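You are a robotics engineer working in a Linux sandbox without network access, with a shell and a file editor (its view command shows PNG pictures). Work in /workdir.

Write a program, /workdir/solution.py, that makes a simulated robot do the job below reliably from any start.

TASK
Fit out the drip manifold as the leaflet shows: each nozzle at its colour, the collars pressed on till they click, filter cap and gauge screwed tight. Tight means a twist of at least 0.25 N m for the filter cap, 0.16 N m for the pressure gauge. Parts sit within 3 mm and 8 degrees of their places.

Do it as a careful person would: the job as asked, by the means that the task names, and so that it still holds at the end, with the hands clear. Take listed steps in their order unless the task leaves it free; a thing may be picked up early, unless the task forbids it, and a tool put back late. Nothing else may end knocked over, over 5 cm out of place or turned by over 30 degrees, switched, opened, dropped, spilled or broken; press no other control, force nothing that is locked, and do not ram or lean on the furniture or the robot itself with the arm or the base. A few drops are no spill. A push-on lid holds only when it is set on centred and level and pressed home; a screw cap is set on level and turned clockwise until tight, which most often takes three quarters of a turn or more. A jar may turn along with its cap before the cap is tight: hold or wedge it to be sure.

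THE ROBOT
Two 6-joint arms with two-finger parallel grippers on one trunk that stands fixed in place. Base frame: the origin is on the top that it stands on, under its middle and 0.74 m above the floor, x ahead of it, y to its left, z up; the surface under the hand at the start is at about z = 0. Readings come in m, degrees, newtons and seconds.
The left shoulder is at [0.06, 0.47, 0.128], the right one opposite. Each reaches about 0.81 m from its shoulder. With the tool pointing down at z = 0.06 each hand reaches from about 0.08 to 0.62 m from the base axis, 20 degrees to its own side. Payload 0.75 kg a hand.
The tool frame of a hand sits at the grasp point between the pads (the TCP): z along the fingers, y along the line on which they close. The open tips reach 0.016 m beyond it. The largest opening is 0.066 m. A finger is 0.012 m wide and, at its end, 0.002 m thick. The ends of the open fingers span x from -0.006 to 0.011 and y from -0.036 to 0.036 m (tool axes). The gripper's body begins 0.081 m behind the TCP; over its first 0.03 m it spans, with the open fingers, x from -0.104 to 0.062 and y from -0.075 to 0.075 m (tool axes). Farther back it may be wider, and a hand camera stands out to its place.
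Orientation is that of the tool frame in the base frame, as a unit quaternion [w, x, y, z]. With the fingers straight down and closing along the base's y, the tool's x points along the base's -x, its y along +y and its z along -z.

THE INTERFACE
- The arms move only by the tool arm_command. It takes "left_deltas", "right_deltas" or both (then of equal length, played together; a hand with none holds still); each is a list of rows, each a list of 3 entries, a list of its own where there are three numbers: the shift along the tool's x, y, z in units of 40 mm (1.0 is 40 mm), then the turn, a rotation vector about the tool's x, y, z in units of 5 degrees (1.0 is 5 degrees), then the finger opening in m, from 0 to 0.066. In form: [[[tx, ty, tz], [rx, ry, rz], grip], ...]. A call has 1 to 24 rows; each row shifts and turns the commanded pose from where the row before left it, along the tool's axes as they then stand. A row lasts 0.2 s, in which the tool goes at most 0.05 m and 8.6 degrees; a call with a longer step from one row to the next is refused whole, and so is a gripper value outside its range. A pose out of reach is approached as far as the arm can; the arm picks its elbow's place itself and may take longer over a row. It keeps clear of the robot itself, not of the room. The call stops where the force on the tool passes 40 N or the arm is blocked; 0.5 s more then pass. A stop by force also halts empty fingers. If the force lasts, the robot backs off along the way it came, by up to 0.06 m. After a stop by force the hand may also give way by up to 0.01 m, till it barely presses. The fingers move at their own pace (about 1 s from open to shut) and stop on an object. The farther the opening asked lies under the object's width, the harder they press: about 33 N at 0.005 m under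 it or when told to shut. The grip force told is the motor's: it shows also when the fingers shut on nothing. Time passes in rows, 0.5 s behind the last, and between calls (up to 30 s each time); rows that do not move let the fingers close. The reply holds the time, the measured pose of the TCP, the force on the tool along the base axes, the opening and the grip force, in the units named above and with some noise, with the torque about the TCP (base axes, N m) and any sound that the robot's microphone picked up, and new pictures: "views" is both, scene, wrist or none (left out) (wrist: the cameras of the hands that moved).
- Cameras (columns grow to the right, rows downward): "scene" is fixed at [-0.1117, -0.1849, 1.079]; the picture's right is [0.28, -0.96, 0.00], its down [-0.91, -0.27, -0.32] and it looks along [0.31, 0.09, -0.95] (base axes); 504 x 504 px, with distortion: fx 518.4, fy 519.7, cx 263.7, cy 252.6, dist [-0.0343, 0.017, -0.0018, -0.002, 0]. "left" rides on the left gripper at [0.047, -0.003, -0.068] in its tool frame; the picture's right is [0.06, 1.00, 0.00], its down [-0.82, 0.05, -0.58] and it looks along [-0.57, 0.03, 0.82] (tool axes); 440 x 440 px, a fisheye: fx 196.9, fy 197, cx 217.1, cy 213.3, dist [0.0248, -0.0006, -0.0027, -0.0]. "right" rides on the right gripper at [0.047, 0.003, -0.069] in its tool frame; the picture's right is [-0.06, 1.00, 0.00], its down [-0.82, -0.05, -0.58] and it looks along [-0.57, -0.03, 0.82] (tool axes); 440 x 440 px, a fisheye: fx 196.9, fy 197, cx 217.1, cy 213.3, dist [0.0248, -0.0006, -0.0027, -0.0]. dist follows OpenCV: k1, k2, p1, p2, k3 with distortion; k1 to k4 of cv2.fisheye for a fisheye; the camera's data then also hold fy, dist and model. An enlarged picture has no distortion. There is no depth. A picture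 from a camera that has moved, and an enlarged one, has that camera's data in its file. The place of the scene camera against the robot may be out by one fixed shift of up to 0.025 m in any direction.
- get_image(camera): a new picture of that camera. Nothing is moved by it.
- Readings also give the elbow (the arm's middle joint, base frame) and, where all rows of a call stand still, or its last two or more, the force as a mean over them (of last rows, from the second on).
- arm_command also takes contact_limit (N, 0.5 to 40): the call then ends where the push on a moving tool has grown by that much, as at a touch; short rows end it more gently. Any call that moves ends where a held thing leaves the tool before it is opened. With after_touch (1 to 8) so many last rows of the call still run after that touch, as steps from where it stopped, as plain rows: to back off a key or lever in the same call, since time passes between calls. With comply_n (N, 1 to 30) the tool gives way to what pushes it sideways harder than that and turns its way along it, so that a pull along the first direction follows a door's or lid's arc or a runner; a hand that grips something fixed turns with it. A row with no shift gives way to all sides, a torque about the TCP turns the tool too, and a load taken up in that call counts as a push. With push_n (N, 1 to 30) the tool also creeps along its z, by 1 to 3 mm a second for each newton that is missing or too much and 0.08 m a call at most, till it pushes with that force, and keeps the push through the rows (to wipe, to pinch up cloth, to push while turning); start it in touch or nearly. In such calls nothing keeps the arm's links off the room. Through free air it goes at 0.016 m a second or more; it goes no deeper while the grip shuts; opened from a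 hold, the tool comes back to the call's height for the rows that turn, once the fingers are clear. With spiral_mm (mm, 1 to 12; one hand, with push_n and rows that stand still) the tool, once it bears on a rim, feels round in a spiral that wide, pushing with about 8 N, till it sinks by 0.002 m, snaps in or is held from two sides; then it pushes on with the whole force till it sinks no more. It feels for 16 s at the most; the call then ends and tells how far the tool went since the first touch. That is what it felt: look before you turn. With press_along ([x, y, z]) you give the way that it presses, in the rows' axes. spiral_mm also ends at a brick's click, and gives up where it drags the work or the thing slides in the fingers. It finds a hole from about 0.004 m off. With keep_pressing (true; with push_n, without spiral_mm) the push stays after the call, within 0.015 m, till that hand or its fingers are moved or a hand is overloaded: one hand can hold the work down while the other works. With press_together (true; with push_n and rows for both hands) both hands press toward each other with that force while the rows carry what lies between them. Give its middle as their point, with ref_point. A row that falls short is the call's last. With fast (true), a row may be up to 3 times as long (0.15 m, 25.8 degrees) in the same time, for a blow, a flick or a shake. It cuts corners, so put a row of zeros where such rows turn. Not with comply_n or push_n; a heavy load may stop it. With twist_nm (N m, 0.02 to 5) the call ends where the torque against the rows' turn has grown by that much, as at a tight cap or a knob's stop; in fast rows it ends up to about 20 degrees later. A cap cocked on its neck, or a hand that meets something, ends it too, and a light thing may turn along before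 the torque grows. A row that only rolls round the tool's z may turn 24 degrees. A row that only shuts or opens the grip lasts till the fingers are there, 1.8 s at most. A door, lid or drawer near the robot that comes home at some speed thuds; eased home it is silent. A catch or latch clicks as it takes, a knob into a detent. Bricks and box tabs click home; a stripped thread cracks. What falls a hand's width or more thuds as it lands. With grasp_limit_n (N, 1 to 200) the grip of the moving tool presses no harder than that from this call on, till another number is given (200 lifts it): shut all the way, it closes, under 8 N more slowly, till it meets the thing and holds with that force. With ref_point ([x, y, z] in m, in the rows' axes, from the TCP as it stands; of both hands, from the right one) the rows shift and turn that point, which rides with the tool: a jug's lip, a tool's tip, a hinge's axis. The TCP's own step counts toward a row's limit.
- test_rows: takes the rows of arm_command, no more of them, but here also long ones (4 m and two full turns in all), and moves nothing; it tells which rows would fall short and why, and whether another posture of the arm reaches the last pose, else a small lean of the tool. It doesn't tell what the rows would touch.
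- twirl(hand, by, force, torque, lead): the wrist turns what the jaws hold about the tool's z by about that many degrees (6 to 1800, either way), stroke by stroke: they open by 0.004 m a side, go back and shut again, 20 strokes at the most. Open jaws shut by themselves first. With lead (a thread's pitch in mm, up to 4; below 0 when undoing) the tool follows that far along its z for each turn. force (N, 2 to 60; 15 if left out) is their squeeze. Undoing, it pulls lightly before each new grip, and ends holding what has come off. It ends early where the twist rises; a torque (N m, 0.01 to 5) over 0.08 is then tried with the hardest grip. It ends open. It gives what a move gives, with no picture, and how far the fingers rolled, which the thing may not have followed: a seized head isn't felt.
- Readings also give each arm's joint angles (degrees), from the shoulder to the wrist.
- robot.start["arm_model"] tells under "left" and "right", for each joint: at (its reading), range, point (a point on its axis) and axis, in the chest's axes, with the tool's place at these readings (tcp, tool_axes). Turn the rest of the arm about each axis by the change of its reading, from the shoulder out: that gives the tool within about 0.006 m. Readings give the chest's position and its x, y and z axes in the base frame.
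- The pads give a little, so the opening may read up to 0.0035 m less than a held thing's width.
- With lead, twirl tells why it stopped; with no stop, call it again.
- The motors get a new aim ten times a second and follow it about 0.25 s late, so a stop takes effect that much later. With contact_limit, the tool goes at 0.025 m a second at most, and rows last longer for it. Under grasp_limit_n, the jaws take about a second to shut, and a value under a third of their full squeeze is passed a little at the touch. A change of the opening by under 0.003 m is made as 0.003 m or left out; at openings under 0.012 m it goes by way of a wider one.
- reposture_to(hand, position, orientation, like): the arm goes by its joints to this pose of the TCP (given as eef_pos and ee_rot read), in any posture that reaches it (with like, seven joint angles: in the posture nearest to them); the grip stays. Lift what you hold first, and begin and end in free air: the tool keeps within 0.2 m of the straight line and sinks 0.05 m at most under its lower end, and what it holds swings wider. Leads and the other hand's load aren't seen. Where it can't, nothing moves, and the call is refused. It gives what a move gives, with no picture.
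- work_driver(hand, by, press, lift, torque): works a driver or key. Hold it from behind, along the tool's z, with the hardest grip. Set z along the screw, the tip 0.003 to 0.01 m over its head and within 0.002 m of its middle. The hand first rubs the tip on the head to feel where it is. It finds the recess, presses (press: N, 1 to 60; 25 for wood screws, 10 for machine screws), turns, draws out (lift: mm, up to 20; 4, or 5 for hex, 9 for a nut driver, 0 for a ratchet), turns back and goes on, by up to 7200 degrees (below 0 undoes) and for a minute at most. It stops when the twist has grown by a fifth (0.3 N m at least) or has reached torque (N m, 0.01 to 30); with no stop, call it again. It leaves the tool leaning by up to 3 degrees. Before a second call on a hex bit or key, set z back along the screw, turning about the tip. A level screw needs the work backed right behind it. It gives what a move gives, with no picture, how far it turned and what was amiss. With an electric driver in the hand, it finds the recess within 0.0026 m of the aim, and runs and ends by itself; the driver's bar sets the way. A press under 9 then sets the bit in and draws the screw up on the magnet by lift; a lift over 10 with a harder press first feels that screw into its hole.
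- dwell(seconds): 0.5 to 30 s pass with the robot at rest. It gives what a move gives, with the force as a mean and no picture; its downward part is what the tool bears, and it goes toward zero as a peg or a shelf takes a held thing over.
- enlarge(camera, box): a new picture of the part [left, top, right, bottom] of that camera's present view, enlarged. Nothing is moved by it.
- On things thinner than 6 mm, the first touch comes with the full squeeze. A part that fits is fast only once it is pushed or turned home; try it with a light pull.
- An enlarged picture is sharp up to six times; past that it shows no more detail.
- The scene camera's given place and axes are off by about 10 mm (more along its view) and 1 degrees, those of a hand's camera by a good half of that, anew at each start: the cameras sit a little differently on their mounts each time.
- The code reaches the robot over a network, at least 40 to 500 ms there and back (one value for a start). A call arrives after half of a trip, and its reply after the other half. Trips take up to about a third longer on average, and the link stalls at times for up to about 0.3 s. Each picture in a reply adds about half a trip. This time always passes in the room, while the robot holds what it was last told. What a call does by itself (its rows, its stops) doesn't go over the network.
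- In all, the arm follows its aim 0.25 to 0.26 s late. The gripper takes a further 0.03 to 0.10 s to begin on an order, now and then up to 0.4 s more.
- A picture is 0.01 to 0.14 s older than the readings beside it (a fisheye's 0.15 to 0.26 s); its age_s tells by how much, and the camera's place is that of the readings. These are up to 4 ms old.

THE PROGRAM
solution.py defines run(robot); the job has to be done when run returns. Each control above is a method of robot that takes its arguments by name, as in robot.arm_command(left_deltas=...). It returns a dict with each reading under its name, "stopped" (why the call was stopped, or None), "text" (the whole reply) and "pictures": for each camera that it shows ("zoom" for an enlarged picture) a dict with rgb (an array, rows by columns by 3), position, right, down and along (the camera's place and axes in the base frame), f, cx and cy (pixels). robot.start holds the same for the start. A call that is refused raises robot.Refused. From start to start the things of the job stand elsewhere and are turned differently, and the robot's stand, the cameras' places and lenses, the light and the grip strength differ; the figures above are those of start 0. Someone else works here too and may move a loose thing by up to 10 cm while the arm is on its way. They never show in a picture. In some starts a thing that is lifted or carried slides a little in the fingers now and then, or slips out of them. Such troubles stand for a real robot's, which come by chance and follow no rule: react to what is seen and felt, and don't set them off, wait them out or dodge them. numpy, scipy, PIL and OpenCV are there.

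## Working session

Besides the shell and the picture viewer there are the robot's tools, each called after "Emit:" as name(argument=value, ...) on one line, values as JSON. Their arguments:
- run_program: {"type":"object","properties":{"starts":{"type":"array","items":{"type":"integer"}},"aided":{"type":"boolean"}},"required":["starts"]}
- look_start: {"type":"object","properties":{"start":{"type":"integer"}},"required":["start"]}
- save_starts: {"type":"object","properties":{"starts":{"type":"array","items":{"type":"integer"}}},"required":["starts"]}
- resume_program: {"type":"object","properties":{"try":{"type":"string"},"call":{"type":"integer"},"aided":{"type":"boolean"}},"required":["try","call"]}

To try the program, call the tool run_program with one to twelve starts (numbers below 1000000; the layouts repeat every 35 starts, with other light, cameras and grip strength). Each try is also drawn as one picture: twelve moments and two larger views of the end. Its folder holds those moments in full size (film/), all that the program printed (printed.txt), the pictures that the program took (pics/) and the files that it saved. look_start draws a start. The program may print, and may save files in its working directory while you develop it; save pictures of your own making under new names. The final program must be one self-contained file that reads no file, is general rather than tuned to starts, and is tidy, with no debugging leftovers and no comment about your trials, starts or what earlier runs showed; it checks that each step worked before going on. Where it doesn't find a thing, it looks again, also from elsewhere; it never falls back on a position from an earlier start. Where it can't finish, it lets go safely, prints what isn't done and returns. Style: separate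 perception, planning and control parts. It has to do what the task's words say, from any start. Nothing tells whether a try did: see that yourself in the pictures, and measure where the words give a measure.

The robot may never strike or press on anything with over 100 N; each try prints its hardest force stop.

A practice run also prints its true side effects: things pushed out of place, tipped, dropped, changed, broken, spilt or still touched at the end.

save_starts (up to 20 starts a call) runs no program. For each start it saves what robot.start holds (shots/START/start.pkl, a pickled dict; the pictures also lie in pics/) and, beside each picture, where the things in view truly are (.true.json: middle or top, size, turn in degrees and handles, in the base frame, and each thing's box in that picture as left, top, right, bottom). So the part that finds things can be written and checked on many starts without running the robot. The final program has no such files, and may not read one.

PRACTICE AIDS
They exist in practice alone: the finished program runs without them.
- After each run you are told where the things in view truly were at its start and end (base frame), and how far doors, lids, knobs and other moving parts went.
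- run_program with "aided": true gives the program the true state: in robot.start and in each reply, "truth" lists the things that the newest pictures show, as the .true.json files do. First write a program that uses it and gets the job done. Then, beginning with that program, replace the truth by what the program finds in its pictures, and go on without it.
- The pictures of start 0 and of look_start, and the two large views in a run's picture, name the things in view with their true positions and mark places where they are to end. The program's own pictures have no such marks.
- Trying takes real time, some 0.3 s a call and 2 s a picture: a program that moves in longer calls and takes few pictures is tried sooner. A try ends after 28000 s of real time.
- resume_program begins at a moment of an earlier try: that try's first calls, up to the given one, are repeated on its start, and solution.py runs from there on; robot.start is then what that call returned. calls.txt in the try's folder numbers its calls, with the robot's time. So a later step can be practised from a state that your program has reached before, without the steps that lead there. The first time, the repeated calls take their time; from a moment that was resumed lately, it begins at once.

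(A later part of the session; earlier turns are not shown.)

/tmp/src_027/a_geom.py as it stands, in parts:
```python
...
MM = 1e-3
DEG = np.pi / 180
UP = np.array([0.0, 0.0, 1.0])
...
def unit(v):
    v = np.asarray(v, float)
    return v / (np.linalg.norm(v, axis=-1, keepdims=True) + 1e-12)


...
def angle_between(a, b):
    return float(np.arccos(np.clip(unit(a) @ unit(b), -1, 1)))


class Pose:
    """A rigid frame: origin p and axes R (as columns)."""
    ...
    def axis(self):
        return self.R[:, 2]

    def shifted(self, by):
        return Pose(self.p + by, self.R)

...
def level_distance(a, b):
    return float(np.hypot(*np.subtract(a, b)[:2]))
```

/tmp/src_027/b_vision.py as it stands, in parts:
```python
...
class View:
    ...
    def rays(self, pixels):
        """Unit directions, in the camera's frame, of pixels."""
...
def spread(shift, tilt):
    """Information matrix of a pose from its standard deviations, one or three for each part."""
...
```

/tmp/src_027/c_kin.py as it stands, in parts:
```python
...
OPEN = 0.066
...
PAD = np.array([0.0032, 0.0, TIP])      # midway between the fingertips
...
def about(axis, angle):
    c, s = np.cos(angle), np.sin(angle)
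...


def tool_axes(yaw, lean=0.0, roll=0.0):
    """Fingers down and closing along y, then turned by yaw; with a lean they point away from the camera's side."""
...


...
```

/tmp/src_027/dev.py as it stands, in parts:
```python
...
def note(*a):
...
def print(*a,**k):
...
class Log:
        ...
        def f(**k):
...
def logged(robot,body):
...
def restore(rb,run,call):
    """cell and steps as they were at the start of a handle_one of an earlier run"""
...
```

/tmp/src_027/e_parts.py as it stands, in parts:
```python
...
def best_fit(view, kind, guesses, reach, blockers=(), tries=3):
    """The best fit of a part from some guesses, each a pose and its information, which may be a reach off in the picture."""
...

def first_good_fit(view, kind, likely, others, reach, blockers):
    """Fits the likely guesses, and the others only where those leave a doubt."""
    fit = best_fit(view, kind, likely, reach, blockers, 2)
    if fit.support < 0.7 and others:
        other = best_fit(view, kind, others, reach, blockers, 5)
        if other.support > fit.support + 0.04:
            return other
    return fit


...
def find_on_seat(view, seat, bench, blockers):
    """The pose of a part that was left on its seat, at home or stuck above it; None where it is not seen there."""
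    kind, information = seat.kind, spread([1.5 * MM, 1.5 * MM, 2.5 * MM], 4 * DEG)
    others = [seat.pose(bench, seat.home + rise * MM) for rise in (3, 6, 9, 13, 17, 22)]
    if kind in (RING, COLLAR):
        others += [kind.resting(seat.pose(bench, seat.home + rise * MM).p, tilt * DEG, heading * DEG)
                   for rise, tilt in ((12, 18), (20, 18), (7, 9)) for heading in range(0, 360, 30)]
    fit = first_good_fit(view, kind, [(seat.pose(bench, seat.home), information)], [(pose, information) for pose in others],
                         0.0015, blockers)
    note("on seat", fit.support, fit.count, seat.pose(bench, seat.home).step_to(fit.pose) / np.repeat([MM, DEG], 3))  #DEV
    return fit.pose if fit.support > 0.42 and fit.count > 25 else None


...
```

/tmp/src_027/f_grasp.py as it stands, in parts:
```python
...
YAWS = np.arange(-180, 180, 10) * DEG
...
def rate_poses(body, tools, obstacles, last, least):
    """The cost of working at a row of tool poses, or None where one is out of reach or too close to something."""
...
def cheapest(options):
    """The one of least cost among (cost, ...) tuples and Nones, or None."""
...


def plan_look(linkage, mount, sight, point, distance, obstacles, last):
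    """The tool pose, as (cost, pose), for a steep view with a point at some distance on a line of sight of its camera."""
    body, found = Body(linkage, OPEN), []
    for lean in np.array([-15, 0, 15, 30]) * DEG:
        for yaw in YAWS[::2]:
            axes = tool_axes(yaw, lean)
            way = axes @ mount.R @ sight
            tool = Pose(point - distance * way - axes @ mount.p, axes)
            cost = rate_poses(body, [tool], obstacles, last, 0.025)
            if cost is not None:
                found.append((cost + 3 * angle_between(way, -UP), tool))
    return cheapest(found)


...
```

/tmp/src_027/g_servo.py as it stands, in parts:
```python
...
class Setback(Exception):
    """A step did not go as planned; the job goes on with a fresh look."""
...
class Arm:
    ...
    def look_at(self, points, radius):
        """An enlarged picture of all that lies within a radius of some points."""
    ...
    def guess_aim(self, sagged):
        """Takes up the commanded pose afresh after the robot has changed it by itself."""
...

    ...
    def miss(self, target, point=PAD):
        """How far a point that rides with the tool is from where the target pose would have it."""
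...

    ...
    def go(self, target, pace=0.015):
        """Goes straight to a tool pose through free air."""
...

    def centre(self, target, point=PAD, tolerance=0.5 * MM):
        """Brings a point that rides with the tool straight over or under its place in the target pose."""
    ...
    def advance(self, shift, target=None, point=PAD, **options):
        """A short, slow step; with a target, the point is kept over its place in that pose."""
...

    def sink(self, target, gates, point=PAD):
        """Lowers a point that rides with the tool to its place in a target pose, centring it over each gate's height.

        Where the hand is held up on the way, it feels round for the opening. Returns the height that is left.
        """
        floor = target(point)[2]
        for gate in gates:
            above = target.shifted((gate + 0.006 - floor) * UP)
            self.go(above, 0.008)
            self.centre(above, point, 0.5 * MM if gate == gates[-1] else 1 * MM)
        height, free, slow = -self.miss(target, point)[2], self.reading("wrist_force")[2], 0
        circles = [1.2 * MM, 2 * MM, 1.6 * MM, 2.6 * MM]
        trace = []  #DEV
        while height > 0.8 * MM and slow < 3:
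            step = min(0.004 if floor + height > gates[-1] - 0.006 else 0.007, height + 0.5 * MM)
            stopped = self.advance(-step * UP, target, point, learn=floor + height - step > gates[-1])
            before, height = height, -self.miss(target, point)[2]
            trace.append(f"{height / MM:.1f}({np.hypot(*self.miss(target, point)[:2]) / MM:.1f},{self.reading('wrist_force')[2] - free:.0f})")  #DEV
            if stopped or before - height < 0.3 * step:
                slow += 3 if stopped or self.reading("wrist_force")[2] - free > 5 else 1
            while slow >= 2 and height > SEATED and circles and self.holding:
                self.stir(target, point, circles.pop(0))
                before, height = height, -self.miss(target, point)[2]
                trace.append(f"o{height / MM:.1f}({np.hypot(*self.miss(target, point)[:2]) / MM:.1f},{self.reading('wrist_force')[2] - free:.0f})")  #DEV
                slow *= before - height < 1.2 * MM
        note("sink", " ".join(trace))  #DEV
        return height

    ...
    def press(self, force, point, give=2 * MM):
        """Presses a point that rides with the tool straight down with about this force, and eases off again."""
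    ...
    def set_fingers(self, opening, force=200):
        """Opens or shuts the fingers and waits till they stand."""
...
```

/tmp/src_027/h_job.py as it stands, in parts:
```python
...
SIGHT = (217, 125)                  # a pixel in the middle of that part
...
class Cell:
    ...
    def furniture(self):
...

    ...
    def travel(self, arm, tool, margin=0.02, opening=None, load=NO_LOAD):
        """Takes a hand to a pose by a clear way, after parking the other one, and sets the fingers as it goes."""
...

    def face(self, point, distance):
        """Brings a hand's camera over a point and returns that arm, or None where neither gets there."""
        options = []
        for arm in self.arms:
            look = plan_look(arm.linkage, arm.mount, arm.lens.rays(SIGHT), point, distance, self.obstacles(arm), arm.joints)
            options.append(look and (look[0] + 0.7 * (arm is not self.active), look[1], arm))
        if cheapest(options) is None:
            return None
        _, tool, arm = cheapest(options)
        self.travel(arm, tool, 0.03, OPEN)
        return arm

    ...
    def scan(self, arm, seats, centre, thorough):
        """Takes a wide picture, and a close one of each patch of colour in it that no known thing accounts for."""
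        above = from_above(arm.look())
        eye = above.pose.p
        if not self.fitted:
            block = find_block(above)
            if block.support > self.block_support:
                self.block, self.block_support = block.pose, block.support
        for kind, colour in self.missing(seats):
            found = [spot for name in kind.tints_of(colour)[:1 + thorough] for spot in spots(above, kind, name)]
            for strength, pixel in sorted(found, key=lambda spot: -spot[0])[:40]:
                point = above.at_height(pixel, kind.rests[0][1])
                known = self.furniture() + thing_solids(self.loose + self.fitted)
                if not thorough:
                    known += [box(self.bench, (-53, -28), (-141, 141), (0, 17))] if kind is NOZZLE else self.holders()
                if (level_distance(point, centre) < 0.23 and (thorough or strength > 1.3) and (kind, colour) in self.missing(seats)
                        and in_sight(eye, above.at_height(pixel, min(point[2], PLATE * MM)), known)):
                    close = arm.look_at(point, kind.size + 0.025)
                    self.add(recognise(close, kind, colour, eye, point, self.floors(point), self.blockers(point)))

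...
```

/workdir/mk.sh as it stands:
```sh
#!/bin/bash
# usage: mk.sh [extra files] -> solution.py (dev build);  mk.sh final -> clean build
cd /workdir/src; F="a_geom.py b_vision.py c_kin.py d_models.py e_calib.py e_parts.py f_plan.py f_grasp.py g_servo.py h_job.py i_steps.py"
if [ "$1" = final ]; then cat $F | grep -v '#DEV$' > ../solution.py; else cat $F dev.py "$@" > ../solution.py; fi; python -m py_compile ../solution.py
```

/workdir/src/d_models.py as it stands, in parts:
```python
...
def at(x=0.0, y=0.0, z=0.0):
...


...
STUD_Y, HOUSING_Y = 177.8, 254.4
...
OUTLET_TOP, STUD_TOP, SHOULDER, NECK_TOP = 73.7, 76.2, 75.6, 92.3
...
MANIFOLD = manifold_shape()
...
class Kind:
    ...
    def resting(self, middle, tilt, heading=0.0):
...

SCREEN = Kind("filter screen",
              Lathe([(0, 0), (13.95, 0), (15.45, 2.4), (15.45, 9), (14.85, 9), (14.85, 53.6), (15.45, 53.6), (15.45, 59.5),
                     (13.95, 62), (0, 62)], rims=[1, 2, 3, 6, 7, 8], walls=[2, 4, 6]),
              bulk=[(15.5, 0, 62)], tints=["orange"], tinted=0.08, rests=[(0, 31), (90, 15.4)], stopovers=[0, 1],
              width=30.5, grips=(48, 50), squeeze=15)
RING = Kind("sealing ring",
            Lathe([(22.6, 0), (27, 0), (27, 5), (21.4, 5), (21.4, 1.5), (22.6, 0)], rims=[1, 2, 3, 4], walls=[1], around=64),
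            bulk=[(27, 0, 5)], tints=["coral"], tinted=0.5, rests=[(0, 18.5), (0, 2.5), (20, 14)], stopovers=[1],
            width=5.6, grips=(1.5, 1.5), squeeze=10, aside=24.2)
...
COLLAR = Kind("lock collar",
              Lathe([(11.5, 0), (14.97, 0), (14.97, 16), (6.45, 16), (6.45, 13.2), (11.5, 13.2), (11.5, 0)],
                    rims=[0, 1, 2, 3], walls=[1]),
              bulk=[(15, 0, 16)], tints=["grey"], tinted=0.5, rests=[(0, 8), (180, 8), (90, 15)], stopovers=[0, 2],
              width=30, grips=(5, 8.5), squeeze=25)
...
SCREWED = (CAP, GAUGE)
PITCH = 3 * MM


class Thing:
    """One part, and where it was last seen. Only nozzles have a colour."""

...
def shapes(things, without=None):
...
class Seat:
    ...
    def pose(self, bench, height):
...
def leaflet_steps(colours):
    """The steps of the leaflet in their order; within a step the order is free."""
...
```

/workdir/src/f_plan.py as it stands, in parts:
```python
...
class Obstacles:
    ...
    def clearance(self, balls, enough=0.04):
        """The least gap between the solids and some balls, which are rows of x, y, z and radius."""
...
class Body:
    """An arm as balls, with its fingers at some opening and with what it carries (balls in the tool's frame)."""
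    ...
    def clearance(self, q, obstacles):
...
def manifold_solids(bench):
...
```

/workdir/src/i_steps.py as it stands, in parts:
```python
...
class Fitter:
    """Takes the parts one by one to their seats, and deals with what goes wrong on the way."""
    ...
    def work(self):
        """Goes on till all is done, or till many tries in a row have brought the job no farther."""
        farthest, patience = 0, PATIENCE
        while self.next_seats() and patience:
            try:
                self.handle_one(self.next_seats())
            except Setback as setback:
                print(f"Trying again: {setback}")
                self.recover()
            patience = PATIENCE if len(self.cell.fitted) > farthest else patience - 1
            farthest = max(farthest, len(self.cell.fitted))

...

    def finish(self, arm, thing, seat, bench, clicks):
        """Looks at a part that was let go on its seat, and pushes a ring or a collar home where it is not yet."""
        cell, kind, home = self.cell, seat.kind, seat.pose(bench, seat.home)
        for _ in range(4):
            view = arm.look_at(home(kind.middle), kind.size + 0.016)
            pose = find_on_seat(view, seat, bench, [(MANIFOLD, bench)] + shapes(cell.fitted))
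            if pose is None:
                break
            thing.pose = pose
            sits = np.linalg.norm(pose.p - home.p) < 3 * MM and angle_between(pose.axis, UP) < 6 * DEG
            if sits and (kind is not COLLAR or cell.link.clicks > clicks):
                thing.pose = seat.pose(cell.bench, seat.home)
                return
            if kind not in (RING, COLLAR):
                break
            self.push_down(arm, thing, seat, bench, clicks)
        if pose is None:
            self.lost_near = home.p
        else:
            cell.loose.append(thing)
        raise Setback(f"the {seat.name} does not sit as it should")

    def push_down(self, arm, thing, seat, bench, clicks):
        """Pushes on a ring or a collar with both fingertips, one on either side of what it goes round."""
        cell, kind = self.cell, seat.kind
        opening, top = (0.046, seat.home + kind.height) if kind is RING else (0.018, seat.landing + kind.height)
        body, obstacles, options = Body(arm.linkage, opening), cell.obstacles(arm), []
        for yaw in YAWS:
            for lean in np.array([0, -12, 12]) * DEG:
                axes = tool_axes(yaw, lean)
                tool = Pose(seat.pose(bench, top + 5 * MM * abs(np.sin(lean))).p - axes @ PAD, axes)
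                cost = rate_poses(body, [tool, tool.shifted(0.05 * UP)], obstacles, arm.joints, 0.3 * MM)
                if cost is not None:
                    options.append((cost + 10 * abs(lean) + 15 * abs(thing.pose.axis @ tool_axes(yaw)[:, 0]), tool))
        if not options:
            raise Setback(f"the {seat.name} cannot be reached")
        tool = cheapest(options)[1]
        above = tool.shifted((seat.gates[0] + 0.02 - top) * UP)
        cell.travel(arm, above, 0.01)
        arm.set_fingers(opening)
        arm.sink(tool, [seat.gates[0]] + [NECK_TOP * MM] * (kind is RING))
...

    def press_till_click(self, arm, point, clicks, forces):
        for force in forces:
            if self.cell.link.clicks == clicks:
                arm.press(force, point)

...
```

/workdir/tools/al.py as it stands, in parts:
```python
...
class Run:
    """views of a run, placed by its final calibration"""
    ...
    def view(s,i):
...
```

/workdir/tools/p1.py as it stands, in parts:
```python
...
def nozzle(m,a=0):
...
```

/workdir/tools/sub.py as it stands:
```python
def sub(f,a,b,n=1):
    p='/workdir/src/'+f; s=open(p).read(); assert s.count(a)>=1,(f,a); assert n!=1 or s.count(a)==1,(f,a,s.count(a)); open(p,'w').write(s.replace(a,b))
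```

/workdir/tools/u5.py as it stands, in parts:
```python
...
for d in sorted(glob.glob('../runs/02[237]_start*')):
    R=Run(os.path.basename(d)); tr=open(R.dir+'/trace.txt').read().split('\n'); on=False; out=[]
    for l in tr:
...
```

View /workdir/v/a.png

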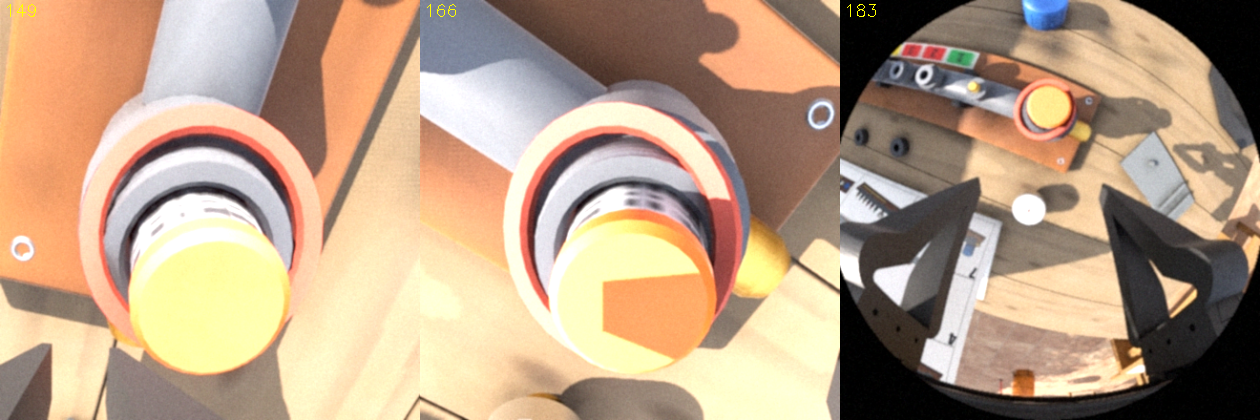

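```bash
cd /workdir/tools; cat > u7.py <<'EOF'
exec(open('al.py').read())
import re
seat=leaflet_steps('rrrrrr')[1][0]
def cocked(bench):
    out=[]
    for rise,tilt,shift in ((12,17,0),(12,25,4),(20,18,0),(7,9,0)):
        for h in np.arange(0,360,20)*DEG:
            out.append(RING.resting(seat.pose(bench,seat.home+rise*MM).p+shift*MM*about('z',h)[:,0],tilt*DEG,h))
    return out
for run in sorted(glob.glob('../runs/02[237]_*')):
    run=os.path.basename(run); R=Run(run); T=open(R.dir+'/trace.txt').read().split('\n'); on=False; b=None
    for l in T:
        if '== sealing ring' in l: on=True
        if 'Fitted: sealing' in l or 'Trying again' in l: on=False
        if on and ' bench ' in l: b=np.array([float(x) for x in re.findall(r'\[([^\]]*)\]',l)[1].split()])*MM
        if on and 'on seat' in l:
            call=int(l[1:l.index(']')]); i=[i for i,p in enumerate(R.pics) if p['call']==call][0]; v=R.view(i); bench=R.bench.shifted(b)
            if run.startswith('02') and int(run[:3])<21: continue
            bl=[(MANIFOLD,bench),(SCREEN.shape,bench@at(0,HOUSING_Y,54))]; inf=spread([1.5*MM,1.5*MM,2.5*MM],4*DEG)
            tr=[t for t in R.pics[i]['truth'] or [] if t['name']=='sealing ring']
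            f0=best_fit(v,RING,[(seat.pose(bench,seat.home),inf)],.0015,bl,2); f1=best_fit(v,RING,[(p,inf) for p in cocked(bench)],.0015,bl,5)
            d=lambda f:f'{f.support:.2f} n{f.count} mid{((f.pose(RING.middle)-seat.pose(bench,seat.home+RING.height/2).p)/MM).round(1)} t{angle_between(f.pose.axis,UP)/DEG:.0f} h{np.arctan2(f.pose.axis[1],f.pose.axis[0])/DEG:.0f}'
            print(run,call,tr and (tr[0]['centre'],tr[0]['tilt']),'|',d(f0),'|',d(f1))
EOF
python u7.py; sed -n '/^def fit_shape/,/^def best_shift/p' ../src/b_vision.py
```

```text
022_start2 142 ([0.311, 0.164, 0.078], 0) | 0.69 n98 mid[ 1.2 -0.1 -1.4] t0 h119 | 0.58 n103 mid[ 1.3 -0.8  2.7] t8 h-82
022_start3 145 ([0.309, 0.165, 0.078], 0) | 0.70 n94 mid[-0.4  0.4  1.4] t1 h123 | 0.66 n90 mid[-0.4  0.5  4.6] t9 h-25
023_start0 142 ([0.31, 0.164, 0.088], 17) | 0.58 n102 mid[-0.2 -0.3  1.7] t2 h143 | 0.92 n104 mid[ 0.  -0.5  8.3] t20 h-56
023_start0 155 ([0.309, 0.166, 0.078], 0) | 0.67 n82 mid[-0.6  1.6 -1.9] t0 h177 | 0.47 n92 mid[-0.7  1.   2.5] t10 h-101
023_start1 138 ([0.309, 0.165, 0.078], 0) | 0.79 n84 mid[-0.8  0.  -1.7] t1 h-152 | 0.54 n103 mid[-0.2 -0.   4.7] t7 h-4
023_start14 140 ([0.311, 0.165, 0.087], 18) | 0.64 n78 mid[0.6 0.9 0.8] t2 h-69 | 0.83 n110 mid[0.6 0.3 8.4] t18 h-51
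023_start14 155 ([0.309, 0.165, 0.078], 0) | 0.68 n82 mid[-0.4  1.1 -1.2] t1 h168 | 0.55 n107 mid[-0.7  0.5  4.2] t12 h-179
023_start7 144 ([0.31, 0.166, 0.078], 0) | 0.82 n55 mid[-0.2  1.2 -1.7] t2 h-96 | 0.66 n78 mid[-0.4  0.7  3.8] t10 h-20
027_start10 152 ([0.31, 0.165, 0.088], 16) | 0.55 n91 mid[ 0.9 -0.4  0.4] t3 h-35 | 0.69 n111 mid[ 0.8 -0.4  6.9] t14 h-72
027_start10 167 ([0.31, 0.165, 0.088], 16) | 0.33 n92 mid[ 0.4 -0.2 -0.2] t1 h162 | 0.79 n107 mid[ 1.  -0.4  8.2] t16 h-32
027_start10 182 ([0.309, 0.165, 0.078], 0) | 0.73 n95 mid[-0.6  0.3 -1.9] t0 h175 | 0.64 n104 mid[-0.7 -0.4  2.8] t12 h-156
027_start13 149 ([0.31, 0.161, 0.088], 25) | 0.51 n109 mid[-0.6 -1.9  0.4] t4 h-80 | 0.68 n132 mid[-0.4 -3.   8.5] t24 h-86
027_start13 166 ([0.31, 0.161, 0.088], 25) | 0.43 n94 mid[ 1.  -1.8 -0.9] t2 h-116 | 0.67 n128 mid[ 0.1 -3.1  8.9] t25 h-90
027_start13 180 ([0.31, 0.161, 0.089], 25) | 0.30 n106 mid[-1.3 -0.2  0.4] t2 h79 | 0.70 n123 mid[ 0.3 -3.3  9. ] t25 h-91
027_start16 135 ([0.259, 0.115, 0.078], 0) | 0.88 n75 mid[-0.9  0.2 -1.7] t3 h-93 | 0.66 n95 mid[-0.4 -0.2  2.6] t8 h-133
027_start4 145 ([0.309, 0.164, 0.078], 0) | 0.72 n103 mid[-0.3 -0.9 -1.4] t1 h-52 | 0.55 n102 mid[-0.2 -0.6  2.3] t12 h131
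027_start8 142 ([0.311, 0.166, 0.078], 0) | 0.68 n104 mid[0.6 0.3 1.4] t2 h128 | 0.68 n106 mid[0.8 0.2 3.5] t10 h-3
def fit_shape(views, shape, start, information, reaches=(8, 5, 3, 2, 1.5), blockers=(), prior=None, inner=99):
    """Fits a shape's pose to the edges in some views, looking for them within each reach, in pixels, in turn.

    Blockers are (shape, pose) pairs that may hide it. Edges within its silhouette count from the reach inner down.
    """
    pose, prior, normal, support, count = start, prior or start, information, 0.0, 0
    for reach in reaches:
        found = []
        for view in views:
            back = view.pose.inv
            outline = Outline(view, shape, back @ pose, [(other, back @ place) for other, place in blockers], reach > inner)
            if len(outline.points) > 5:
                offset, clear = edge_offsets(view, outline, reach)
                found.append((view, back, outline, outline.pixels + offset[:, None] * outline.normals, clear))
        if not found:
            return Fit(pose, np.linalg.inv(information), 0.0, 0)
        for _ in range(3):
            slopes, misses = [], []
            for view, back, outline, target, _ in found:
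                points = pose(outline.points)
                pixels = view.pixels(back(points))
                push = np.stack([((view.pixels(back(points + 1e-5 * e)) - pixels) * outline.normals).sum(1) / 1e-5
                                 for e in np.eye(3)], 1)
                slopes.append(np.c_[push, np.cross(points - pose.p, push)])
                misses.append(((target - pixels) * outline.normals).sum(1))
            slope, miss = np.vstack(slopes), np.concatenate(misses)
            clear = np.concatenate([item[-1] for item in found])
            scale = max(0.3 * reach, 0.45)
            weight = clear / (1 + (miss / scale) ** 2) ** 2 / (scale ** 2 * max(4.0, len(miss) / 40))
            normal = slope.T @ (weight[:, None] * slope) + information
            pose = pose.nudged(np.linalg.solve(normal, slope.T @ (weight * miss) + information @ pose.step_to(prior)))
        support, count = float(np.mean((np.abs(miss) < 0.9) * np.minimum(2 * clear, 1))), len(miss)
    return Fit(pose, np.linalg.inv(normal), support, count)


def spread(shift, tilt):
    """Information matrix of a pose from its standard deviations, one or three for each part."""
    return np.diag(1 / np.r_[np.broadcast_to(shift, 3), np.broadcast_to(tilt, 3)] ** 2)
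```

```bash
cd /workdir/tools; cat > e2.py <<'EOF'
from sub import sub
sub('e_parts.py','''def first_good_fit(view, kind, likely, others, reach, blockers):
    """Fits the likely guesses, and the others only where those leave a doubt."""
    fit = best_fit(view, kind, likely, reach, blockers, 2)
    if fit.support < 0.7 and others:''','''def first_good_fit(view, kind, likely, others, reach, blockers, sure=0.7):
    """Fits the likely guesses, and the others only where the support of those is less than sure."""
    fit = best_fit(view, kind, likely, reach, blockers, 2)
    if fit.support < sure and others:''')
sub('e_parts.py','''    if kind in (RING, COLLAR):
        others += [kind.resting(seat.pose(bench, seat.home + rise * MM).p, tilt * DEG, heading * DEG)
                   for rise, tilt in ((12, 18), (20, 18), (7, 9)) for heading in range(0, 360, 30)]
    fit = first_good_fit(view, kind, [(seat.pose(bench, seat.home), information)], [(pose, information) for pose in others],
                         0.0015, blockers)
''','''    for (rise, tilt, shift), heading in product(COCKED.get(kind, ()), np.arange(0, 360, 20) * DEG):
        middle = seat.pose(bench, seat.home).p + about("z", heading) @ at(shift, 0, rise).p
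        others.append(kind.resting(middle, tilt * DEG, heading))
    fit = first_good_fit(view, kind, [(seat.pose(bench, seat.home), information)], [(pose, information) for pose in others],
                         0.0015, blockers, 1.0 if kind is RING else 0.7)
''')
sub('d_models.py','''PITCH = 3 * MM
''','''PITCH = 3 * MM

# How parts get stuck over their seats: the rise of the middle, the tilt in degrees, and the shift toward the low side.
COCKED = {RING: [(12, 17, 0), (12, 25, 3.5), (20, 18, 0)], COLLAR: [(12, 18, 0), (20, 18, 0), (10, 9, 0)]}
''')
sub('h_job.py','''            if block.support > self.block_support:
''','''            room = Obstacles(self.furniture() + manifold_solids(self.bench)).clearance(np.r_[block.pose.p + 0.01 * UP, 0][None])
            if block.support > self.block_support and room > 0.02:
''')
s=open('/workdir/src/i_steps.py').read()
a=s.index('    def finish(self'); b=s.index('    def press_till_click')
s=s[:a]+'''    def finish(self, arm, thing, seat, bench, clicks):
        """Looks at a part that was let go on its seat, and pushes a ring or a collar home where it is not yet."""
        cell, kind, home = self.cell, seat.kind, seat.pose(bench, seat.home)
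        for _ in range(6):
            pose = self.inspect(arm, seat, bench)
            if pose is None:
                break
            thing.pose = pose
            sits = np.linalg.norm(pose.p - home.p) < 3 * MM and angle_between(pose.axis, UP) < 6 * DEG
            if sits and (kind is not COLLAR or cell.link.clicks > clicks):
                thing.pose = seat.pose(cell.bench, seat.home)
                return
            if kind is RING:
                self.push_ring(arm, thing, seat, bench)
            elif kind is COLLAR:
                self.push_collar(arm, thing, seat, bench, clicks)
            else:
                break
        if pose is None:
            self.lost_near = home.p
        else:
            cell.loose.append(thing)
        raise Setback(f"the {seat.name} does not sit as it should")

    def inspect(self, arm, seat, bench):
        """The pose of the part on a seat, seen from where the hand is or else from another side; None if there is none."""
        cell, point = self.cell, seat.pose(bench, seat.home)(seat.kind.middle)
        for distance in (None, 0.14, 0.17):
            if distance is None or cell.face(point, distance, [arm], [arm.tool]):
                view = arm.look_at(point, seat.kind.size + 0.016)
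                pose = find_on_seat(view, seat, bench, [(MANIFOLD, bench)] + shapes(cell.fitted))
                if pose is not None:
                    return pose
        return None

    def straddle(self, arm, thing, seat, bench, opening, height):
        """Brings the fingertips over a part's high and low sides. Returns the tool's pose with them at a height."""
        body, obstacles, options = Body(arm.linkage, opening), self.cell.obstacles(arm), []
        for yaw, lean in product(YAWS, np.array([0, -12, 12]) * DEG):
            axes = tool_axes(yaw, lean)
            tool = Pose(seat.pose(bench, height + 5 * MM * abs(np.sin(lean))).p - axes @ PAD, axes)
            cost = rate_poses(body, [tool, tool.shifted(0.05 * UP)], obstacles, arm.joints, 0.3 * MM)
            if cost is not None:
                options.append((cost + 10 * abs(lean) + 15 * abs(thing.pose.axis @ tool_axes(yaw)[:, 0]), tool))
        if not options:
            raise Setback(f"the {seat.name} cannot be reached")
        tool = cheapest(options)[1]
        self.cell.travel(arm, tool.shifted((seat.gates[0] + 0.02 - height) * UP), 0.01)
        return tool

    def push_ring(self, arm, ring, seat, bench):
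        """Pushes a cocked ring down by its high side, which is first drawn outward if it lies over the neck."""
        top, uphill = seat.home + RING.height, np.cross(ring.pose.axis, np.cross(UP, ring.pose.axis))
        crest = level_distance(ring.pose(RING.height * UP) + RING.aside * unit(uphill), seat.pose(bench, 0).p)
        tool = self.straddle(arm, ring, seat, bench, 0.045, top)
        above = arm.tool
        note("crest", crest / MM)  #DEV
        if crest < 0.020:
            arm.set_fingers(0.035)
            arm.sink(tool.shifted(((NECK_TOP + 3) * MM - top) * UP), seat.gates, feel=False)
            arm.set_fingers(0.045)
            arm.sink(tool, [NECK_TOP * MM], feel=False)
        else:
            arm.set_fingers(0.045)
            arm.sink(tool, [seat.gates[0], NECK_TOP * MM])
        arm.press(5, PAD)
        arm.go(above, 0.01)
        arm.set_fingers(OPEN)

    def push_collar(self, arm, collar, seat, bench, clicks):
        """Pushes a collar home with a fingertip on either side of its nozzle."""
        tool = self.straddle(arm, collar, seat, bench, 0.018, seat.landing + COLLAR.height)
        above = arm.tool
        arm.set_fingers(0.018)
        arm.sink(tool, seat.gates[:1])
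        self.press_till_click(arm, PAD, clicks, (18, 28, 36))
        arm.go(above, 0.01)
        arm.set_fingers(OPEN)

'''+s[b:]
s=s.replace(', feel=False','')
open('/workdir/src/i_steps.py','w').write(s)
sub('h_job.py','''    def face(self, point, distance):
        """Brings a hand's camera over a point and returns that arm, or None where neither gets there."""
        options = []
        for arm in self.arms:
            look = plan_look(arm.linkage, arm.mount, arm.lens.rays(SIGHT), point, distance, self.obstacles(arm), arm.joints)
''','''    def face(self, point, distance, arms=None, shunned=()):
        """Brings the camera of one of the hands over a point and returns that arm, or None where none gets there."""
        options = []
        for arm in arms or self.arms:
            look = plan_look(arm.linkage, arm.mount, arm.lens.rays(SIGHT), point, distance, self.obstacles(arm), arm.joints, shunned)
''')
sub('f_grasp.py','''def plan_look(linkage, mount, sight, point, distance, obstacles, last):''','''def plan_look(linkage, mount, sight, point, distance, obstacles, last, shunned):''')
sub('f_grasp.py','''found.append((cost + 3 * angle_between(way, -UP), tool))''','''same_side = sum(2.0 for other in shunned if other.R[:, 0] @ axes[:, 0] > 0.5)
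                found.append((cost + 3 * angle_between(way, -UP) + same_side, tool))''')
EOF
python e2.py; cd ..; cat > src/x_t.py <<'EOF'


def _t(rb):
    cell,steps=restore(rb,'027_start13',127)
    arm=cell.active; arm.guess_aim(True); arm.opening=arm.gap
    ring=[t for t in cell.loose if t.kind is RING][0]; cell.loose.remove(ring)
    F=Fitter(cell,steps); F.finish(arm,ring,steps[1][0],cell.bench.shifted(np.array([.09,-.3,.78])*MM),0)
    last=None
    for i,(n,k,d) in enumerate(rb.log):
        for t in d.get('truth') or []:
            if t['name']=='sealing ring' and (t['centre'],t['tilt'])!=last: last=(t['centre'],t['tilt']); note(i,last,d.get('left_finger_gap'))
def run(robot): logged(robot,_t)
EOF
./mk.sh x_t.py
```

```text
(no output)
```

Emit:
resume_program(try="027_start13", call=149, aided=true)

```text
start 13: the program ran to its end; ended at 553 s after 128 calls; force stops 0; side effects: none; picture: runs/028_start13/film.png
truly, at the start (base frame, m): green nozzle middle [0.288, -0.354, 0.029], turned -92.0 degrees; red nozzle middle [0.298, -0.267, 0.015], turned 31.0 degrees; red nozzle middle [0.34, -0.313, 0.029], turned -92.0 degrees; yellow nozzle middle [0.191, -0.397, 0.026], turned 152.0 degrees; green nozzle middle [0.426, -0.348, 0.026], turned -178.0 degrees; yellow nozzle middle [0.382, -0.417, 0.026], turned 143.0 degrees; filter screen middle [0.384, 0.027, 0.031], turned -141.0 degrees; sealing ring middle [0.329, 0.395, 0.019], turned -111.0 degrees; lock collar middle [0.418, -0.037, 0.008], turned 108.0 degrees; lock collar middle [0.427, -0.144, 0.008], turned -111.0 degrees; lock collar middle [0.406, -0.286, 0.008], turned 128.0 degrees; lock collar middle [0.464, -0.298, 0.008], turned 133.0 degrees; lock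 collar middle [0.546, -0.364, 0.008], turned 118.0 degrees; lock collar middle [0.439, -0.409, 0.008], turned -17.0 degrees; filter cap middle [0.167, 0.101, 0.024], turned -46.0 degrees; pressure gauge middle [0.422, 0.188, 0.017], turned 140.0 degrees
truly, at the end (base frame, m): green nozzle middle [0.288, -0.354, 0.029], turned -92.0 degrees; red nozzle middle [0.298, -0.267, 0.015], turned 31.0 degrees; red nozzle middle [0.34, -0.313, 0.029], turned -92.0 degrees; yellow nozzle middle [0.191, -0.397, 0.026], turned 152.0 degrees; green nozzle middle [0.426, -0.348, 0.026], turned -178.0 degrees; yellow nozzle middle [0.382, -0.417, 0.026], turned 143.0 degrees; filter screen middle [0.31, 0.165, 0.085], turned -144.0 degrees; sealing ring middle [0.31, 0.165, 0.078], turned -162.0 degrees; lock collar middle [0.418, -0.037, 0.008], turned 108.0 degrees; lock collar middle [0.427, -0.144, 0.008], turned -111.0 degrees; lock collar middle [0.406, -0.286, 0.008], turned 128.0 degrees; lock collar middle [0.464, -0.298, 0.008], turned 133.0 degrees; lock collar middle [0.546, -0.364, 0.008], turned 118.0 degrees; lock collar middle [0.439, -0.409, 0.008], turned -17.0 degrees; filter cap middle [0.167, 0.101, 0.024], turned -46.0 degrees; pressure gauge middle [0.422, 0.188, 0.017], turned 140.0 degrees
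```

```bash
cd /workdir; cut -c1-180 runs/028_start13/trace.txt
```

```text
[2] on seat 0.67 133 [ -0.55  -1.86   8.73  18.69  17.99 -79.33]
[3] crest 18.30
[15] sink 22.5(0.3,0) 19.4(1.2,0) 14.7(0.3,-0) 11.8(0.1,1) 6.0(0.2,-0) 1.9(1.3,1) 1.7(1.6,-1) 0.9(0.5,1) 0.8(0.5,1)
[25] sink 14.8(0.3,1) 11.0(0.7,1) 8.0(0.3,0) 4.8(0.1,1) -0.2(1.4,1)
[26] press 5 [-0.4 -0.4  5.2] [308.03 164.53  80.5 ]
[30] on seat 0.71 123 [  0.22  -2.18   8.9   20.67  17.99 -79.49]
[31] crest 17.59
[39] sink 23.3(1.1,1) 20.2(1.0,-0) 16.4(1.2,2) 12.3(0.5,1) 5.7(0.6,1) 0.6(1.0,1)
[48] sink 13.0(0.3,0) 10.1(0.3,0) 7.1(0.6,0) 4.5(0.5,-0) -0.4(0.9,-0)
[49] press 5 [-0.7  0.5  8. ] [306.38 165.32  80.29]
[53] on seat 0.71 124 [  0.13  -2.28   9.16  21.3   17.73 -79.59]
[54] crest 17.42
[65] sink 22.4(0.4,1) 19.0(0.4,1) 16.5(0.8,1) 14.1(0.5,1) 9.6(0.8,-0) 4.6(0.9,2) 0.2(0.8,2)
[70] sink 14.9(0.6,2) 14.9(0.5,8)
[71] press 5 [-2.5  2.1  9.6] [305.54 164.92  96.23]
[75] on seat 0.73 123 [  0.26  -1.51   8.93  18.    21.76 -97.26]
[76] crest 18.33
[85] sink 22.1(0.6,-0) 17.9(1.3,-2) 14.0(1.0,-1) 11.7(0.3,-0) 5.9(0.3,0) 0.8(0.8,-1)
[96] sink 14.6(0.8,2) 11.3(1.1,2) 8.4(0.8,2) 4.9(0.7,3) 2.5(0.9,5) 0.9(0.6,3) 0.2(0.4,2)
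[97] press 5 [-1.3  2.   5.9] [306.76 164.68  80.08]
[101] on seat 0.69 125 [  0.16  -2.07   9.19  19.02  21.83 -97.29]
[102] crest 17.62
[115] sink 24.1(2.0,1) 20.2(0.3,1) 16.4(0.6,-0) 14.0(0.8,1) 11.0(1.6,-1) 4.7(1.8,-1) 1.0(0.6,1) 0.4(0.9,1)
[123] sink 14.7(2.4,0) 11.1(0.9,-1) 10.0(1.3,4) 10.1(1.4,6)
[124] press 5 [-2.1  2.  12.9] [306.47 163.37  91.52]
[128] on seat 0.76 88 [-0.09  1.67 -2.1   0.07  0.15  0.01]
[128] 0 ([0.31, 0.161, 0.088], 25) 0.01
[128] 12 ([0.31, 0.16, 0.093], 8) 0.03
[128] 13 ([0.31, 0.16, 0.093], 6) 0.03
[128] 14 ([0.31, 0.16, 0.094], 1) 0.03
[128] 15 ([0.31, 0.16, 0.094], 0) 0.03
[128] 16 ([0.31, 0.16, 0.095], 0) 0.04
[128] 17 ([0.31, 0.161, 0.088], 25) 0.04
[128] 39 ([0.31, 0.16, 0.094], 0) 0.03
[128] 40 ([0.31, 0.16, 0.095], 0) 0.04
[128] 41 ([0.31, 0.16, 0.094], 2) 0.04
[128] 42 ([0.31, 0.161, 0.088], 25) 0.04
[128] 50 ([0.31, 0.161, 0.089], 25) 0.04
[128] 65 ([0.31, 0.16, 0.095], 0) 0.03
[128] 66 ([0.31, 0.161, 0.094], 0) 0.04
[128] 67 ([0.31, 0.16, 0.092], 11) 0.04
[128] 68 ([0.31, 0.161, 0.091], 12) 0.04
[128] 69 ([0.31, 0.16, 0.095], 0) 0.04
[128] 73 ([0.31, 0.161, 0.088], 25) 0.04
[128] 85 ([0.31, 0.16, 0.094], 2) 0.03
[128] 86 ([0.31, 0.16, 0.094], 1) 0.04
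[128] 87 ([0.31, 0.161, 0.088], 25) 0.04
[128] 90 ([0.31, 0.16, 0.089], 24) 0.04
[128] 92 ([0.31, 0.16, 0.089], 23) 0.04
[128] 93 ([0.31, 0.16, 0.089], 22) 0.04
[128] 94 ([0.31, 0.161, 0.088], 25) 0.05
[128] 113 ([0.31, 0.162, 0.088], 24) 0.03
[128] 114 ([0.31, 0.164, 0.088], 18) 0.03
[128] 115 ([0.31, 0.165, 0.078], 0) 0.03
[128] cpu 6.75
```

```bash
cd /workdir/tools; cat > e3.py <<'EOF'
s=open('/workdir/src/i_steps.py').read()
a=s.index('    def push_ring(self'); b=s.index('    def push_collar')
s=s[:a]+'''    def push_ring(self, arm, ring, seat, bench):
        """Sweeps a cocked ring's low side in against the neck, so that its high side stands out, and pushes that down."""
        tool = self.straddle(arm, ring, seat, bench, OPEN, seat.home + 1.8 * MM)
        above = arm.tool
        arm.set_fingers(OPEN)
        arm.go(tool, 0.008)
        arm.centre(tool)
        arm.set_fingers(0.051, 8)
        note("swept", arm.gap / MM, arm.miss(tool) / MM)  #DEV
        arm.set_fingers(0.058)
        arm.go(tool.shifted(0.03 * UP), 0.008)
        arm.set_fingers(0.045)
        arm.sink(tool.shifted(3 * MM * UP), [(NECK_TOP + 5) * MM])
        arm.press(5, PAD)
        arm.go(above, 0.01)
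        arm.set_fingers(OPEN)

'''+s[b:]
open('/workdir/src/i_steps.py','w').write(s)
EOF
python e3.py; cd ..; ./mk.sh x_t.py
```

```text
(no output)
```

Emit:
resume_program(try="027_start13", call=149, aided=true)

```text
start 13: the program ran to its end; ended at 555 s after 127 calls; force stops 0; side effects: none; picture: runs/029_start13/film.png
truly, at the start (base frame, m): green nozzle middle [0.288, -0.354, 0.029], turned -92.0 degrees; red nozzle middle [0.298, -0.267, 0.015], turned 31.0 degrees; red nozzle middle [0.34, -0.313, 0.029], turned -92.0 degrees; yellow nozzle middle [0.191, -0.397, 0.026], turned 152.0 degrees; green nozzle middle [0.426, -0.348, 0.026], turned -178.0 degrees; yellow nozzle middle [0.382, -0.417, 0.026], turned 143.0 degrees; filter screen middle [0.384, 0.027, 0.031], turned -141.0 degrees; sealing ring middle [0.329, 0.395, 0.019], turned -111.0 degrees; lock collar middle [0.418, -0.037, 0.008], turned 108.0 degrees; lock collar middle [0.427, -0.144, 0.008], turned -111.0 degrees; lock collar middle [0.406, -0.286, 0.008], turned 128.0 degrees; lock collar middle [0.464, -0.298, 0.008], turned 133.0 degrees; lock collar middle [0.546, -0.364, 0.008], turned 118.0 degrees; lock collar middle [0.439, -0.409, 0.008], turned -17.0 degrees; filter cap middle [0.167, 0.101, 0.024], turned -46.0 degrees; pressure gauge middle [0.422, 0.188, 0.017], turned 140.0 degrees
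truly, at the end (base frame, m): green nozzle middle [0.288, -0.354, 0.029], turned -92.0 degrees; red nozzle middle [0.298, -0.267, 0.015], turned 31.0 degrees; red nozzle middle [0.34, -0.313, 0.029], turned -92.0 degrees; yellow nozzle middle [0.191, -0.397, 0.026], turned 152.0 degrees; green nozzle middle [0.426, -0.348, 0.026], turned -178.0 degrees; yellow nozzle middle [0.382, -0.417, 0.026], turned 143.0 degrees; filter screen middle [0.31, 0.165, 0.085], turned -143.0 degrees; sealing ring middle [0.31, 0.166, 0.078], turned -148.0 degrees; lock collar middle [0.418, -0.037, 0.008], turned 108.0 degrees; lock collar middle [0.427, -0.144, 0.008], turned -111.0 degrees; lock collar middle [0.406, -0.286, 0.008], turned 128.0 degrees; lock collar middle [0.464, -0.298, 0.008], turned 133.0 degrees; lock collar middle [0.546, -0.364, 0.008], turned 118.0 degrees; lock collar middle [0.439, -0.409, 0.008], turned -17.0 degrees; filter cap middle [0.167, 0.101, 0.024], turned -46.0 degrees; pressure gauge middle [0.422, 0.188, 0.017], turned 140.0 degrees
  File "solution.py", line 2321, in logged
    try: body(rb)
         ~~~~^^^^
  File "solution.py", line 2348, in _t
    F=Fitter(cell,steps); F.finish(arm,ring,steps[1][0],cell.bench.shifted(np.array([.09,-.3,.78])*MM),0)
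                          ~~~~~~~~^^^^^^^^^^^^^^^^^^^^^^^^^^^^^^^^^^^^^^^^^^^^^^^^^^^^^^^^^^^^^^^^^^^^^^^
  File "solution.py", line 2131, in finish
    raise Setback(f"the {seat.name} does not sit as it should")
<run_path>.Setback: the sealing ring does not sit as it should
```

```bash
cd /workdir; cut -c1-180 runs/029_start13/trace.txt
```

```text
[2] on seat 0.67 133 [ -0.48  -2.12   8.71  18.81  18.11 -79.3 ]
[8] swept 51.00 [-0.29  0.09 -1.75]
[18] sink 19.9(0.3,0) 15.9(0.6,0) 11.7(0.6,1) 6.4(0.6,1) 0.5(1.0,1)
[19] press 5 [-1.2  0.5  4. ] [306.9  164.59  80.63]
[23] on seat 0.70 125 [  0.31  -2.13   9.32  18.49  21.78 -97.28]
[27] swept 51.20 [ 0.07  1.92 -0.87]
[37] sink 18.4(0.4,1) 15.1(0.3,1) 10.9(1.6,0) 8.3(0.4,0) 1.0(0.7,1) -0.0(0.5,1)
[38] press 5 [-1.   1.9  7.8] [305.83 165.21  80.16]
[42] on seat 0.72 123 [  0.2   -1.98   9.08  20.64  17.84 -79.52]
[48] swept 51.20 [-0.08  1.14 -1.27]
[59] sink 19.4(0.3,-1) 15.1(0.1,-0) 9.9(0.6,-1) 2.9(0.2,-1) -0.3(0.1,-0)
[60] press 5 [-0.2  0.3 11. ] [306.24 164.71  80.65]
[64] on seat 0.72 121 [  0.11  -2.19   8.86  18.57  21.76 -97.29]
[70] swept 51.20 [-0.22 -0.2  -0.17]
[80] sink 21.2(0.7,1) 17.4(1.3,1) 13.4(0.1,2) 7.5(1.2,2) 0.1(0.8,1)
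[81] press 5 [-1.3  1.2  6.3] [305.51 165.45  79.43]
[85] on seat 0.74 83 [ 0.35  2.13 -2.12  0.08 -0.16  0.  ]
[91] swept 51.00 [-0.14  0.28 -1.86]
[100] sink 17.0(0.3,-0) 14.0(1.0,-2) 11.2(0.3,-1) 10.2(0.5,3) 10.3(0.5,5)
[101] press 5 [-1.6  0.7  7.9] [305.92 164.43  91.5 ]
[105] on seat 0.74 84 [ 0.26  2.17 -2.28  0.    0.17  0.  ]
[115] swept 51.60 [-0.07 -0.38 -1.88]
[123] sink 18.1(1.3,1) 14.0(0.5,0) 10.9(0.7,0) 10.4(1.3,8)
[124] press 5 [-1.9  2.3 10. ] [306.   163.57  91.51]
[127] Traceback (most recent call last):
  File "solution.py", line 2321, in logged
    try: body(rb)
         ~~~~^^^^
  File "solution.py", line 2348, in _t
    F=Fitter(cell,steps); F.finish(arm,ring,steps[1][0],cell.bench.shifted(np.array([.09,-.3,.78])*MM),0)
                          ~~~~~~~~^^^^^^^^^^^^^^^^^^^^^^^^^^^^^^^^^^^^^^^^^^^^^^^^^^^^^^^^^^^^^^^^^^^^^^^
  File "solution.py", line 2131, in finish
    raise Setback(f"the {seat.name} does not sit as it should")
<run_path>.Setback: the sealing ring does not sit as it should

[127] cpu 6.81
```

```bash
cd /workdir/tools; cat > rt.py <<'EOF'
# rt.py run name from to : changes of a part's true pose, with the hand's gap and tip height
exec(open('al.py').read())
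R=Run(sys.argv[1]); last=None; out=[]
for i,(n,k,d) in enumerate(R.log):
    if int(sys.argv[3])<=i<=int(sys.argv[4]):
        for t in d.get('truth') or []:
            now=t.get('centre') and ([round(x*1e3) for x in t['centre']],t['tilt'])
            if t['name']==sys.argv[2] and now!=last:
                last=now; h='right' if 'right_deltas' in k else 'left'; a=R.arms[h]
                if 'left_eef_pos' in d: a.link.readings=d
                out.append(f'{i}:{now[0]} t{now[1]} gap{a.gap/MM:.0f} tip{(a.tool(PAD)/MM).round(1)} y{a.tool.R[:2,1].round(2)}')
print('\n'.join(out))
EOF
python rt.py 029_start13 "sealing ring" 0 127
```

```text
0:[310, 161, 88] t25 gap9 tip[329.8 170.  141.4] y[-0.99 -0.17]
8:[310, 161, 88] t24 gap51 tip[306.3 164.9  79.9] y[0.01 1.  ]
15:[310, 161, 88] t25 gap45 tip[305.7 165.5  97.1] y[0.02 1.  ]
39:[310, 160, 89] t26 gap45 tip[306.1 164.9  80.4] y[0.04 1.  ]
40:[310, 161, 88] t25 gap45 tip[306.2 166.4 137.7] y[0. 1.]
70:[310, 164, 86] t19 gap51 tip[306.2 165.2  78.3] y[0.01 1.  ]
71:[310, 166, 78] t0 gap58 tip[306.  165.2  78.5] y[0. 1.]
```

```bash
cd /workdir/tools; cat > e4.py <<'EOF'
from sub import sub
s=open('/workdir/src/i_steps.py').read()
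a=s.index('    def push_ring(self'); b=s.index('    def push_collar')
s=s[:a]+'''    def push_ring(self, arm, ring, seat, bench):
        """Sweeps a cocked ring's low side in against the neck, so that its high side stands out, and pushes that down."""
        tool = self.straddle(arm, ring, seat, bench, OPEN, seat.home)
        above = arm.tool
        arm.set_fingers(OPEN)
        arm.go(tool, 0.008)
        for height, opening in ((-1 * MM, 0.0545), (2 * MM, 0.051)):
            arm.settle(tool.shifted(height * UP), 1 * MM)
            arm.set_fingers(opening, 8)
            note("swept", arm.gap / MM, arm.miss(tool) / MM)  #DEV
        arm.set_fingers(0.058)
        arm.go(tool.shifted(0.03 * UP), 0.008)
        arm.set_fingers(0.046)
        arm.sink(tool.shifted(RING.height * UP), [(NECK_TOP + 5) * MM])
        arm.press(5, PAD)
        arm.go(above, 0.01)
        arm.set_fingers(OPEN)

'''+s[b:]
open('/workdir/src/i_steps.py','w').write(s)
sub('i_steps.py','''        for _ in range(3):
            if np.linalg.norm(arm.miss(tool)) > 1.5 * MM:
                arm.advance(arm.miss(tool), tool, learn=False)
''','''        arm.settle(tool, 1.5 * MM)
''')
sub('g_servo.py','''    def sink(self, target, gates, point=PAD):''','''    def settle(self, target, tolerance):
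        """Takes the fingertips the last few millimetres to a pose at which they may touch something."""
        for _ in range(3):
            if np.linalg.norm(self.miss(target)) > tolerance:
                self.advance(self.miss(target), target, learn=False)

    def sink(self, target, gates, point=PAD):''')
sub('i_steps.py','''            sits = np.linalg.norm(pose.p - home.p) < 3 * MM and angle_between(pose.axis, UP) < 6 * DEG
''','''            sits = level_distance(pose.p, home.p) < 3.5 * MM and pose.p[2] < home.p[2] + 2.8 * MM and thing.tilt < 6 * DEG
''')
EOF
python e4.py; cd ..; ./mk.sh x_t.py
```

```text
(no output)
```

Emit:
resume_program(try="027_start13", call=149, aided=true)

```text
start 13: the program ran to its end; ended at 354 s after 27 calls; force stops 0; side effects: none; picture: runs/030_start13/film.png
truly, at the start (base frame, m): green nozzle middle [0.288, -0.354, 0.029], turned -92.0 degrees; red nozzle middle [0.298, -0.267, 0.015], turned 31.0 degrees; red nozzle middle [0.34, -0.313, 0.029], turned -92.0 degrees; yellow nozzle middle [0.191, -0.397, 0.026], turned 152.0 degrees; green nozzle middle [0.426, -0.348, 0.026], turned -178.0 degrees; yellow nozzle middle [0.382, -0.417, 0.026], turned 143.0 degrees; filter screen middle [0.384, 0.027, 0.031], turned -141.0 degrees; sealing ring middle [0.329, 0.395, 0.019], turned -111.0 degrees; lock collar middle [0.418, -0.037, 0.008], turned 108.0 degrees; lock collar middle [0.427, -0.144, 0.008], turned -111.0 degrees; lock collar middle [0.406, -0.286, 0.008], turned 128.0 degrees; lock collar middle [0.464, -0.298, 0.008], turned 133.0 degrees; lock collar middle [0.546, -0.364, 0.008], turned 118.0 degrees; lock collar middle [0.439, -0.409, 0.008], turned -17.0 degrees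; filter cap middle [0.167, 0.101, 0.024], turned -46.0 degrees; pressure gauge middle [0.422, 0.188, 0.017], turned 140.0 degrees
truly, at the end (base frame, m): green nozzle middle [0.288, -0.354, 0.029], turned -92.0 degrees; red nozzle middle [0.298, -0.267, 0.015], turned 31.0 degrees; red nozzle middle [0.34, -0.313, 0.029], turned -92.0 degrees; yellow nozzle middle [0.191, -0.397, 0.026], turned 152.0 degrees; green nozzle middle [0.426, -0.348, 0.026], turned -178.0 degrees; yellow nozzle middle [0.382, -0.417, 0.026], turned 143.0 degrees; filter screen middle [0.31, 0.165, 0.085], turned -143.0 degrees; sealing ring middle [0.31, 0.166, 0.078], turned -149.0 degrees; lock collar middle [0.418, -0.037, 0.008], turned 108.0 degrees; lock collar middle [0.427, -0.144, 0.008], turned -111.0 degrees; lock collar middle [0.406, -0.286, 0.008], turned 128.0 degrees; lock collar middle [0.464, -0.298, 0.008], turned 133.0 degrees; lock collar middle [0.546, -0.364, 0.008], turned 118.0 degrees; lock collar middle [0.439, -0.409, 0.008], turned -17.0 degrees; filter cap middle [0.167, 0.101, 0.024], turned -46.0 degrees; pressure gauge middle [0.422, 0.188, 0.017], turned 140.0 degrees
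```

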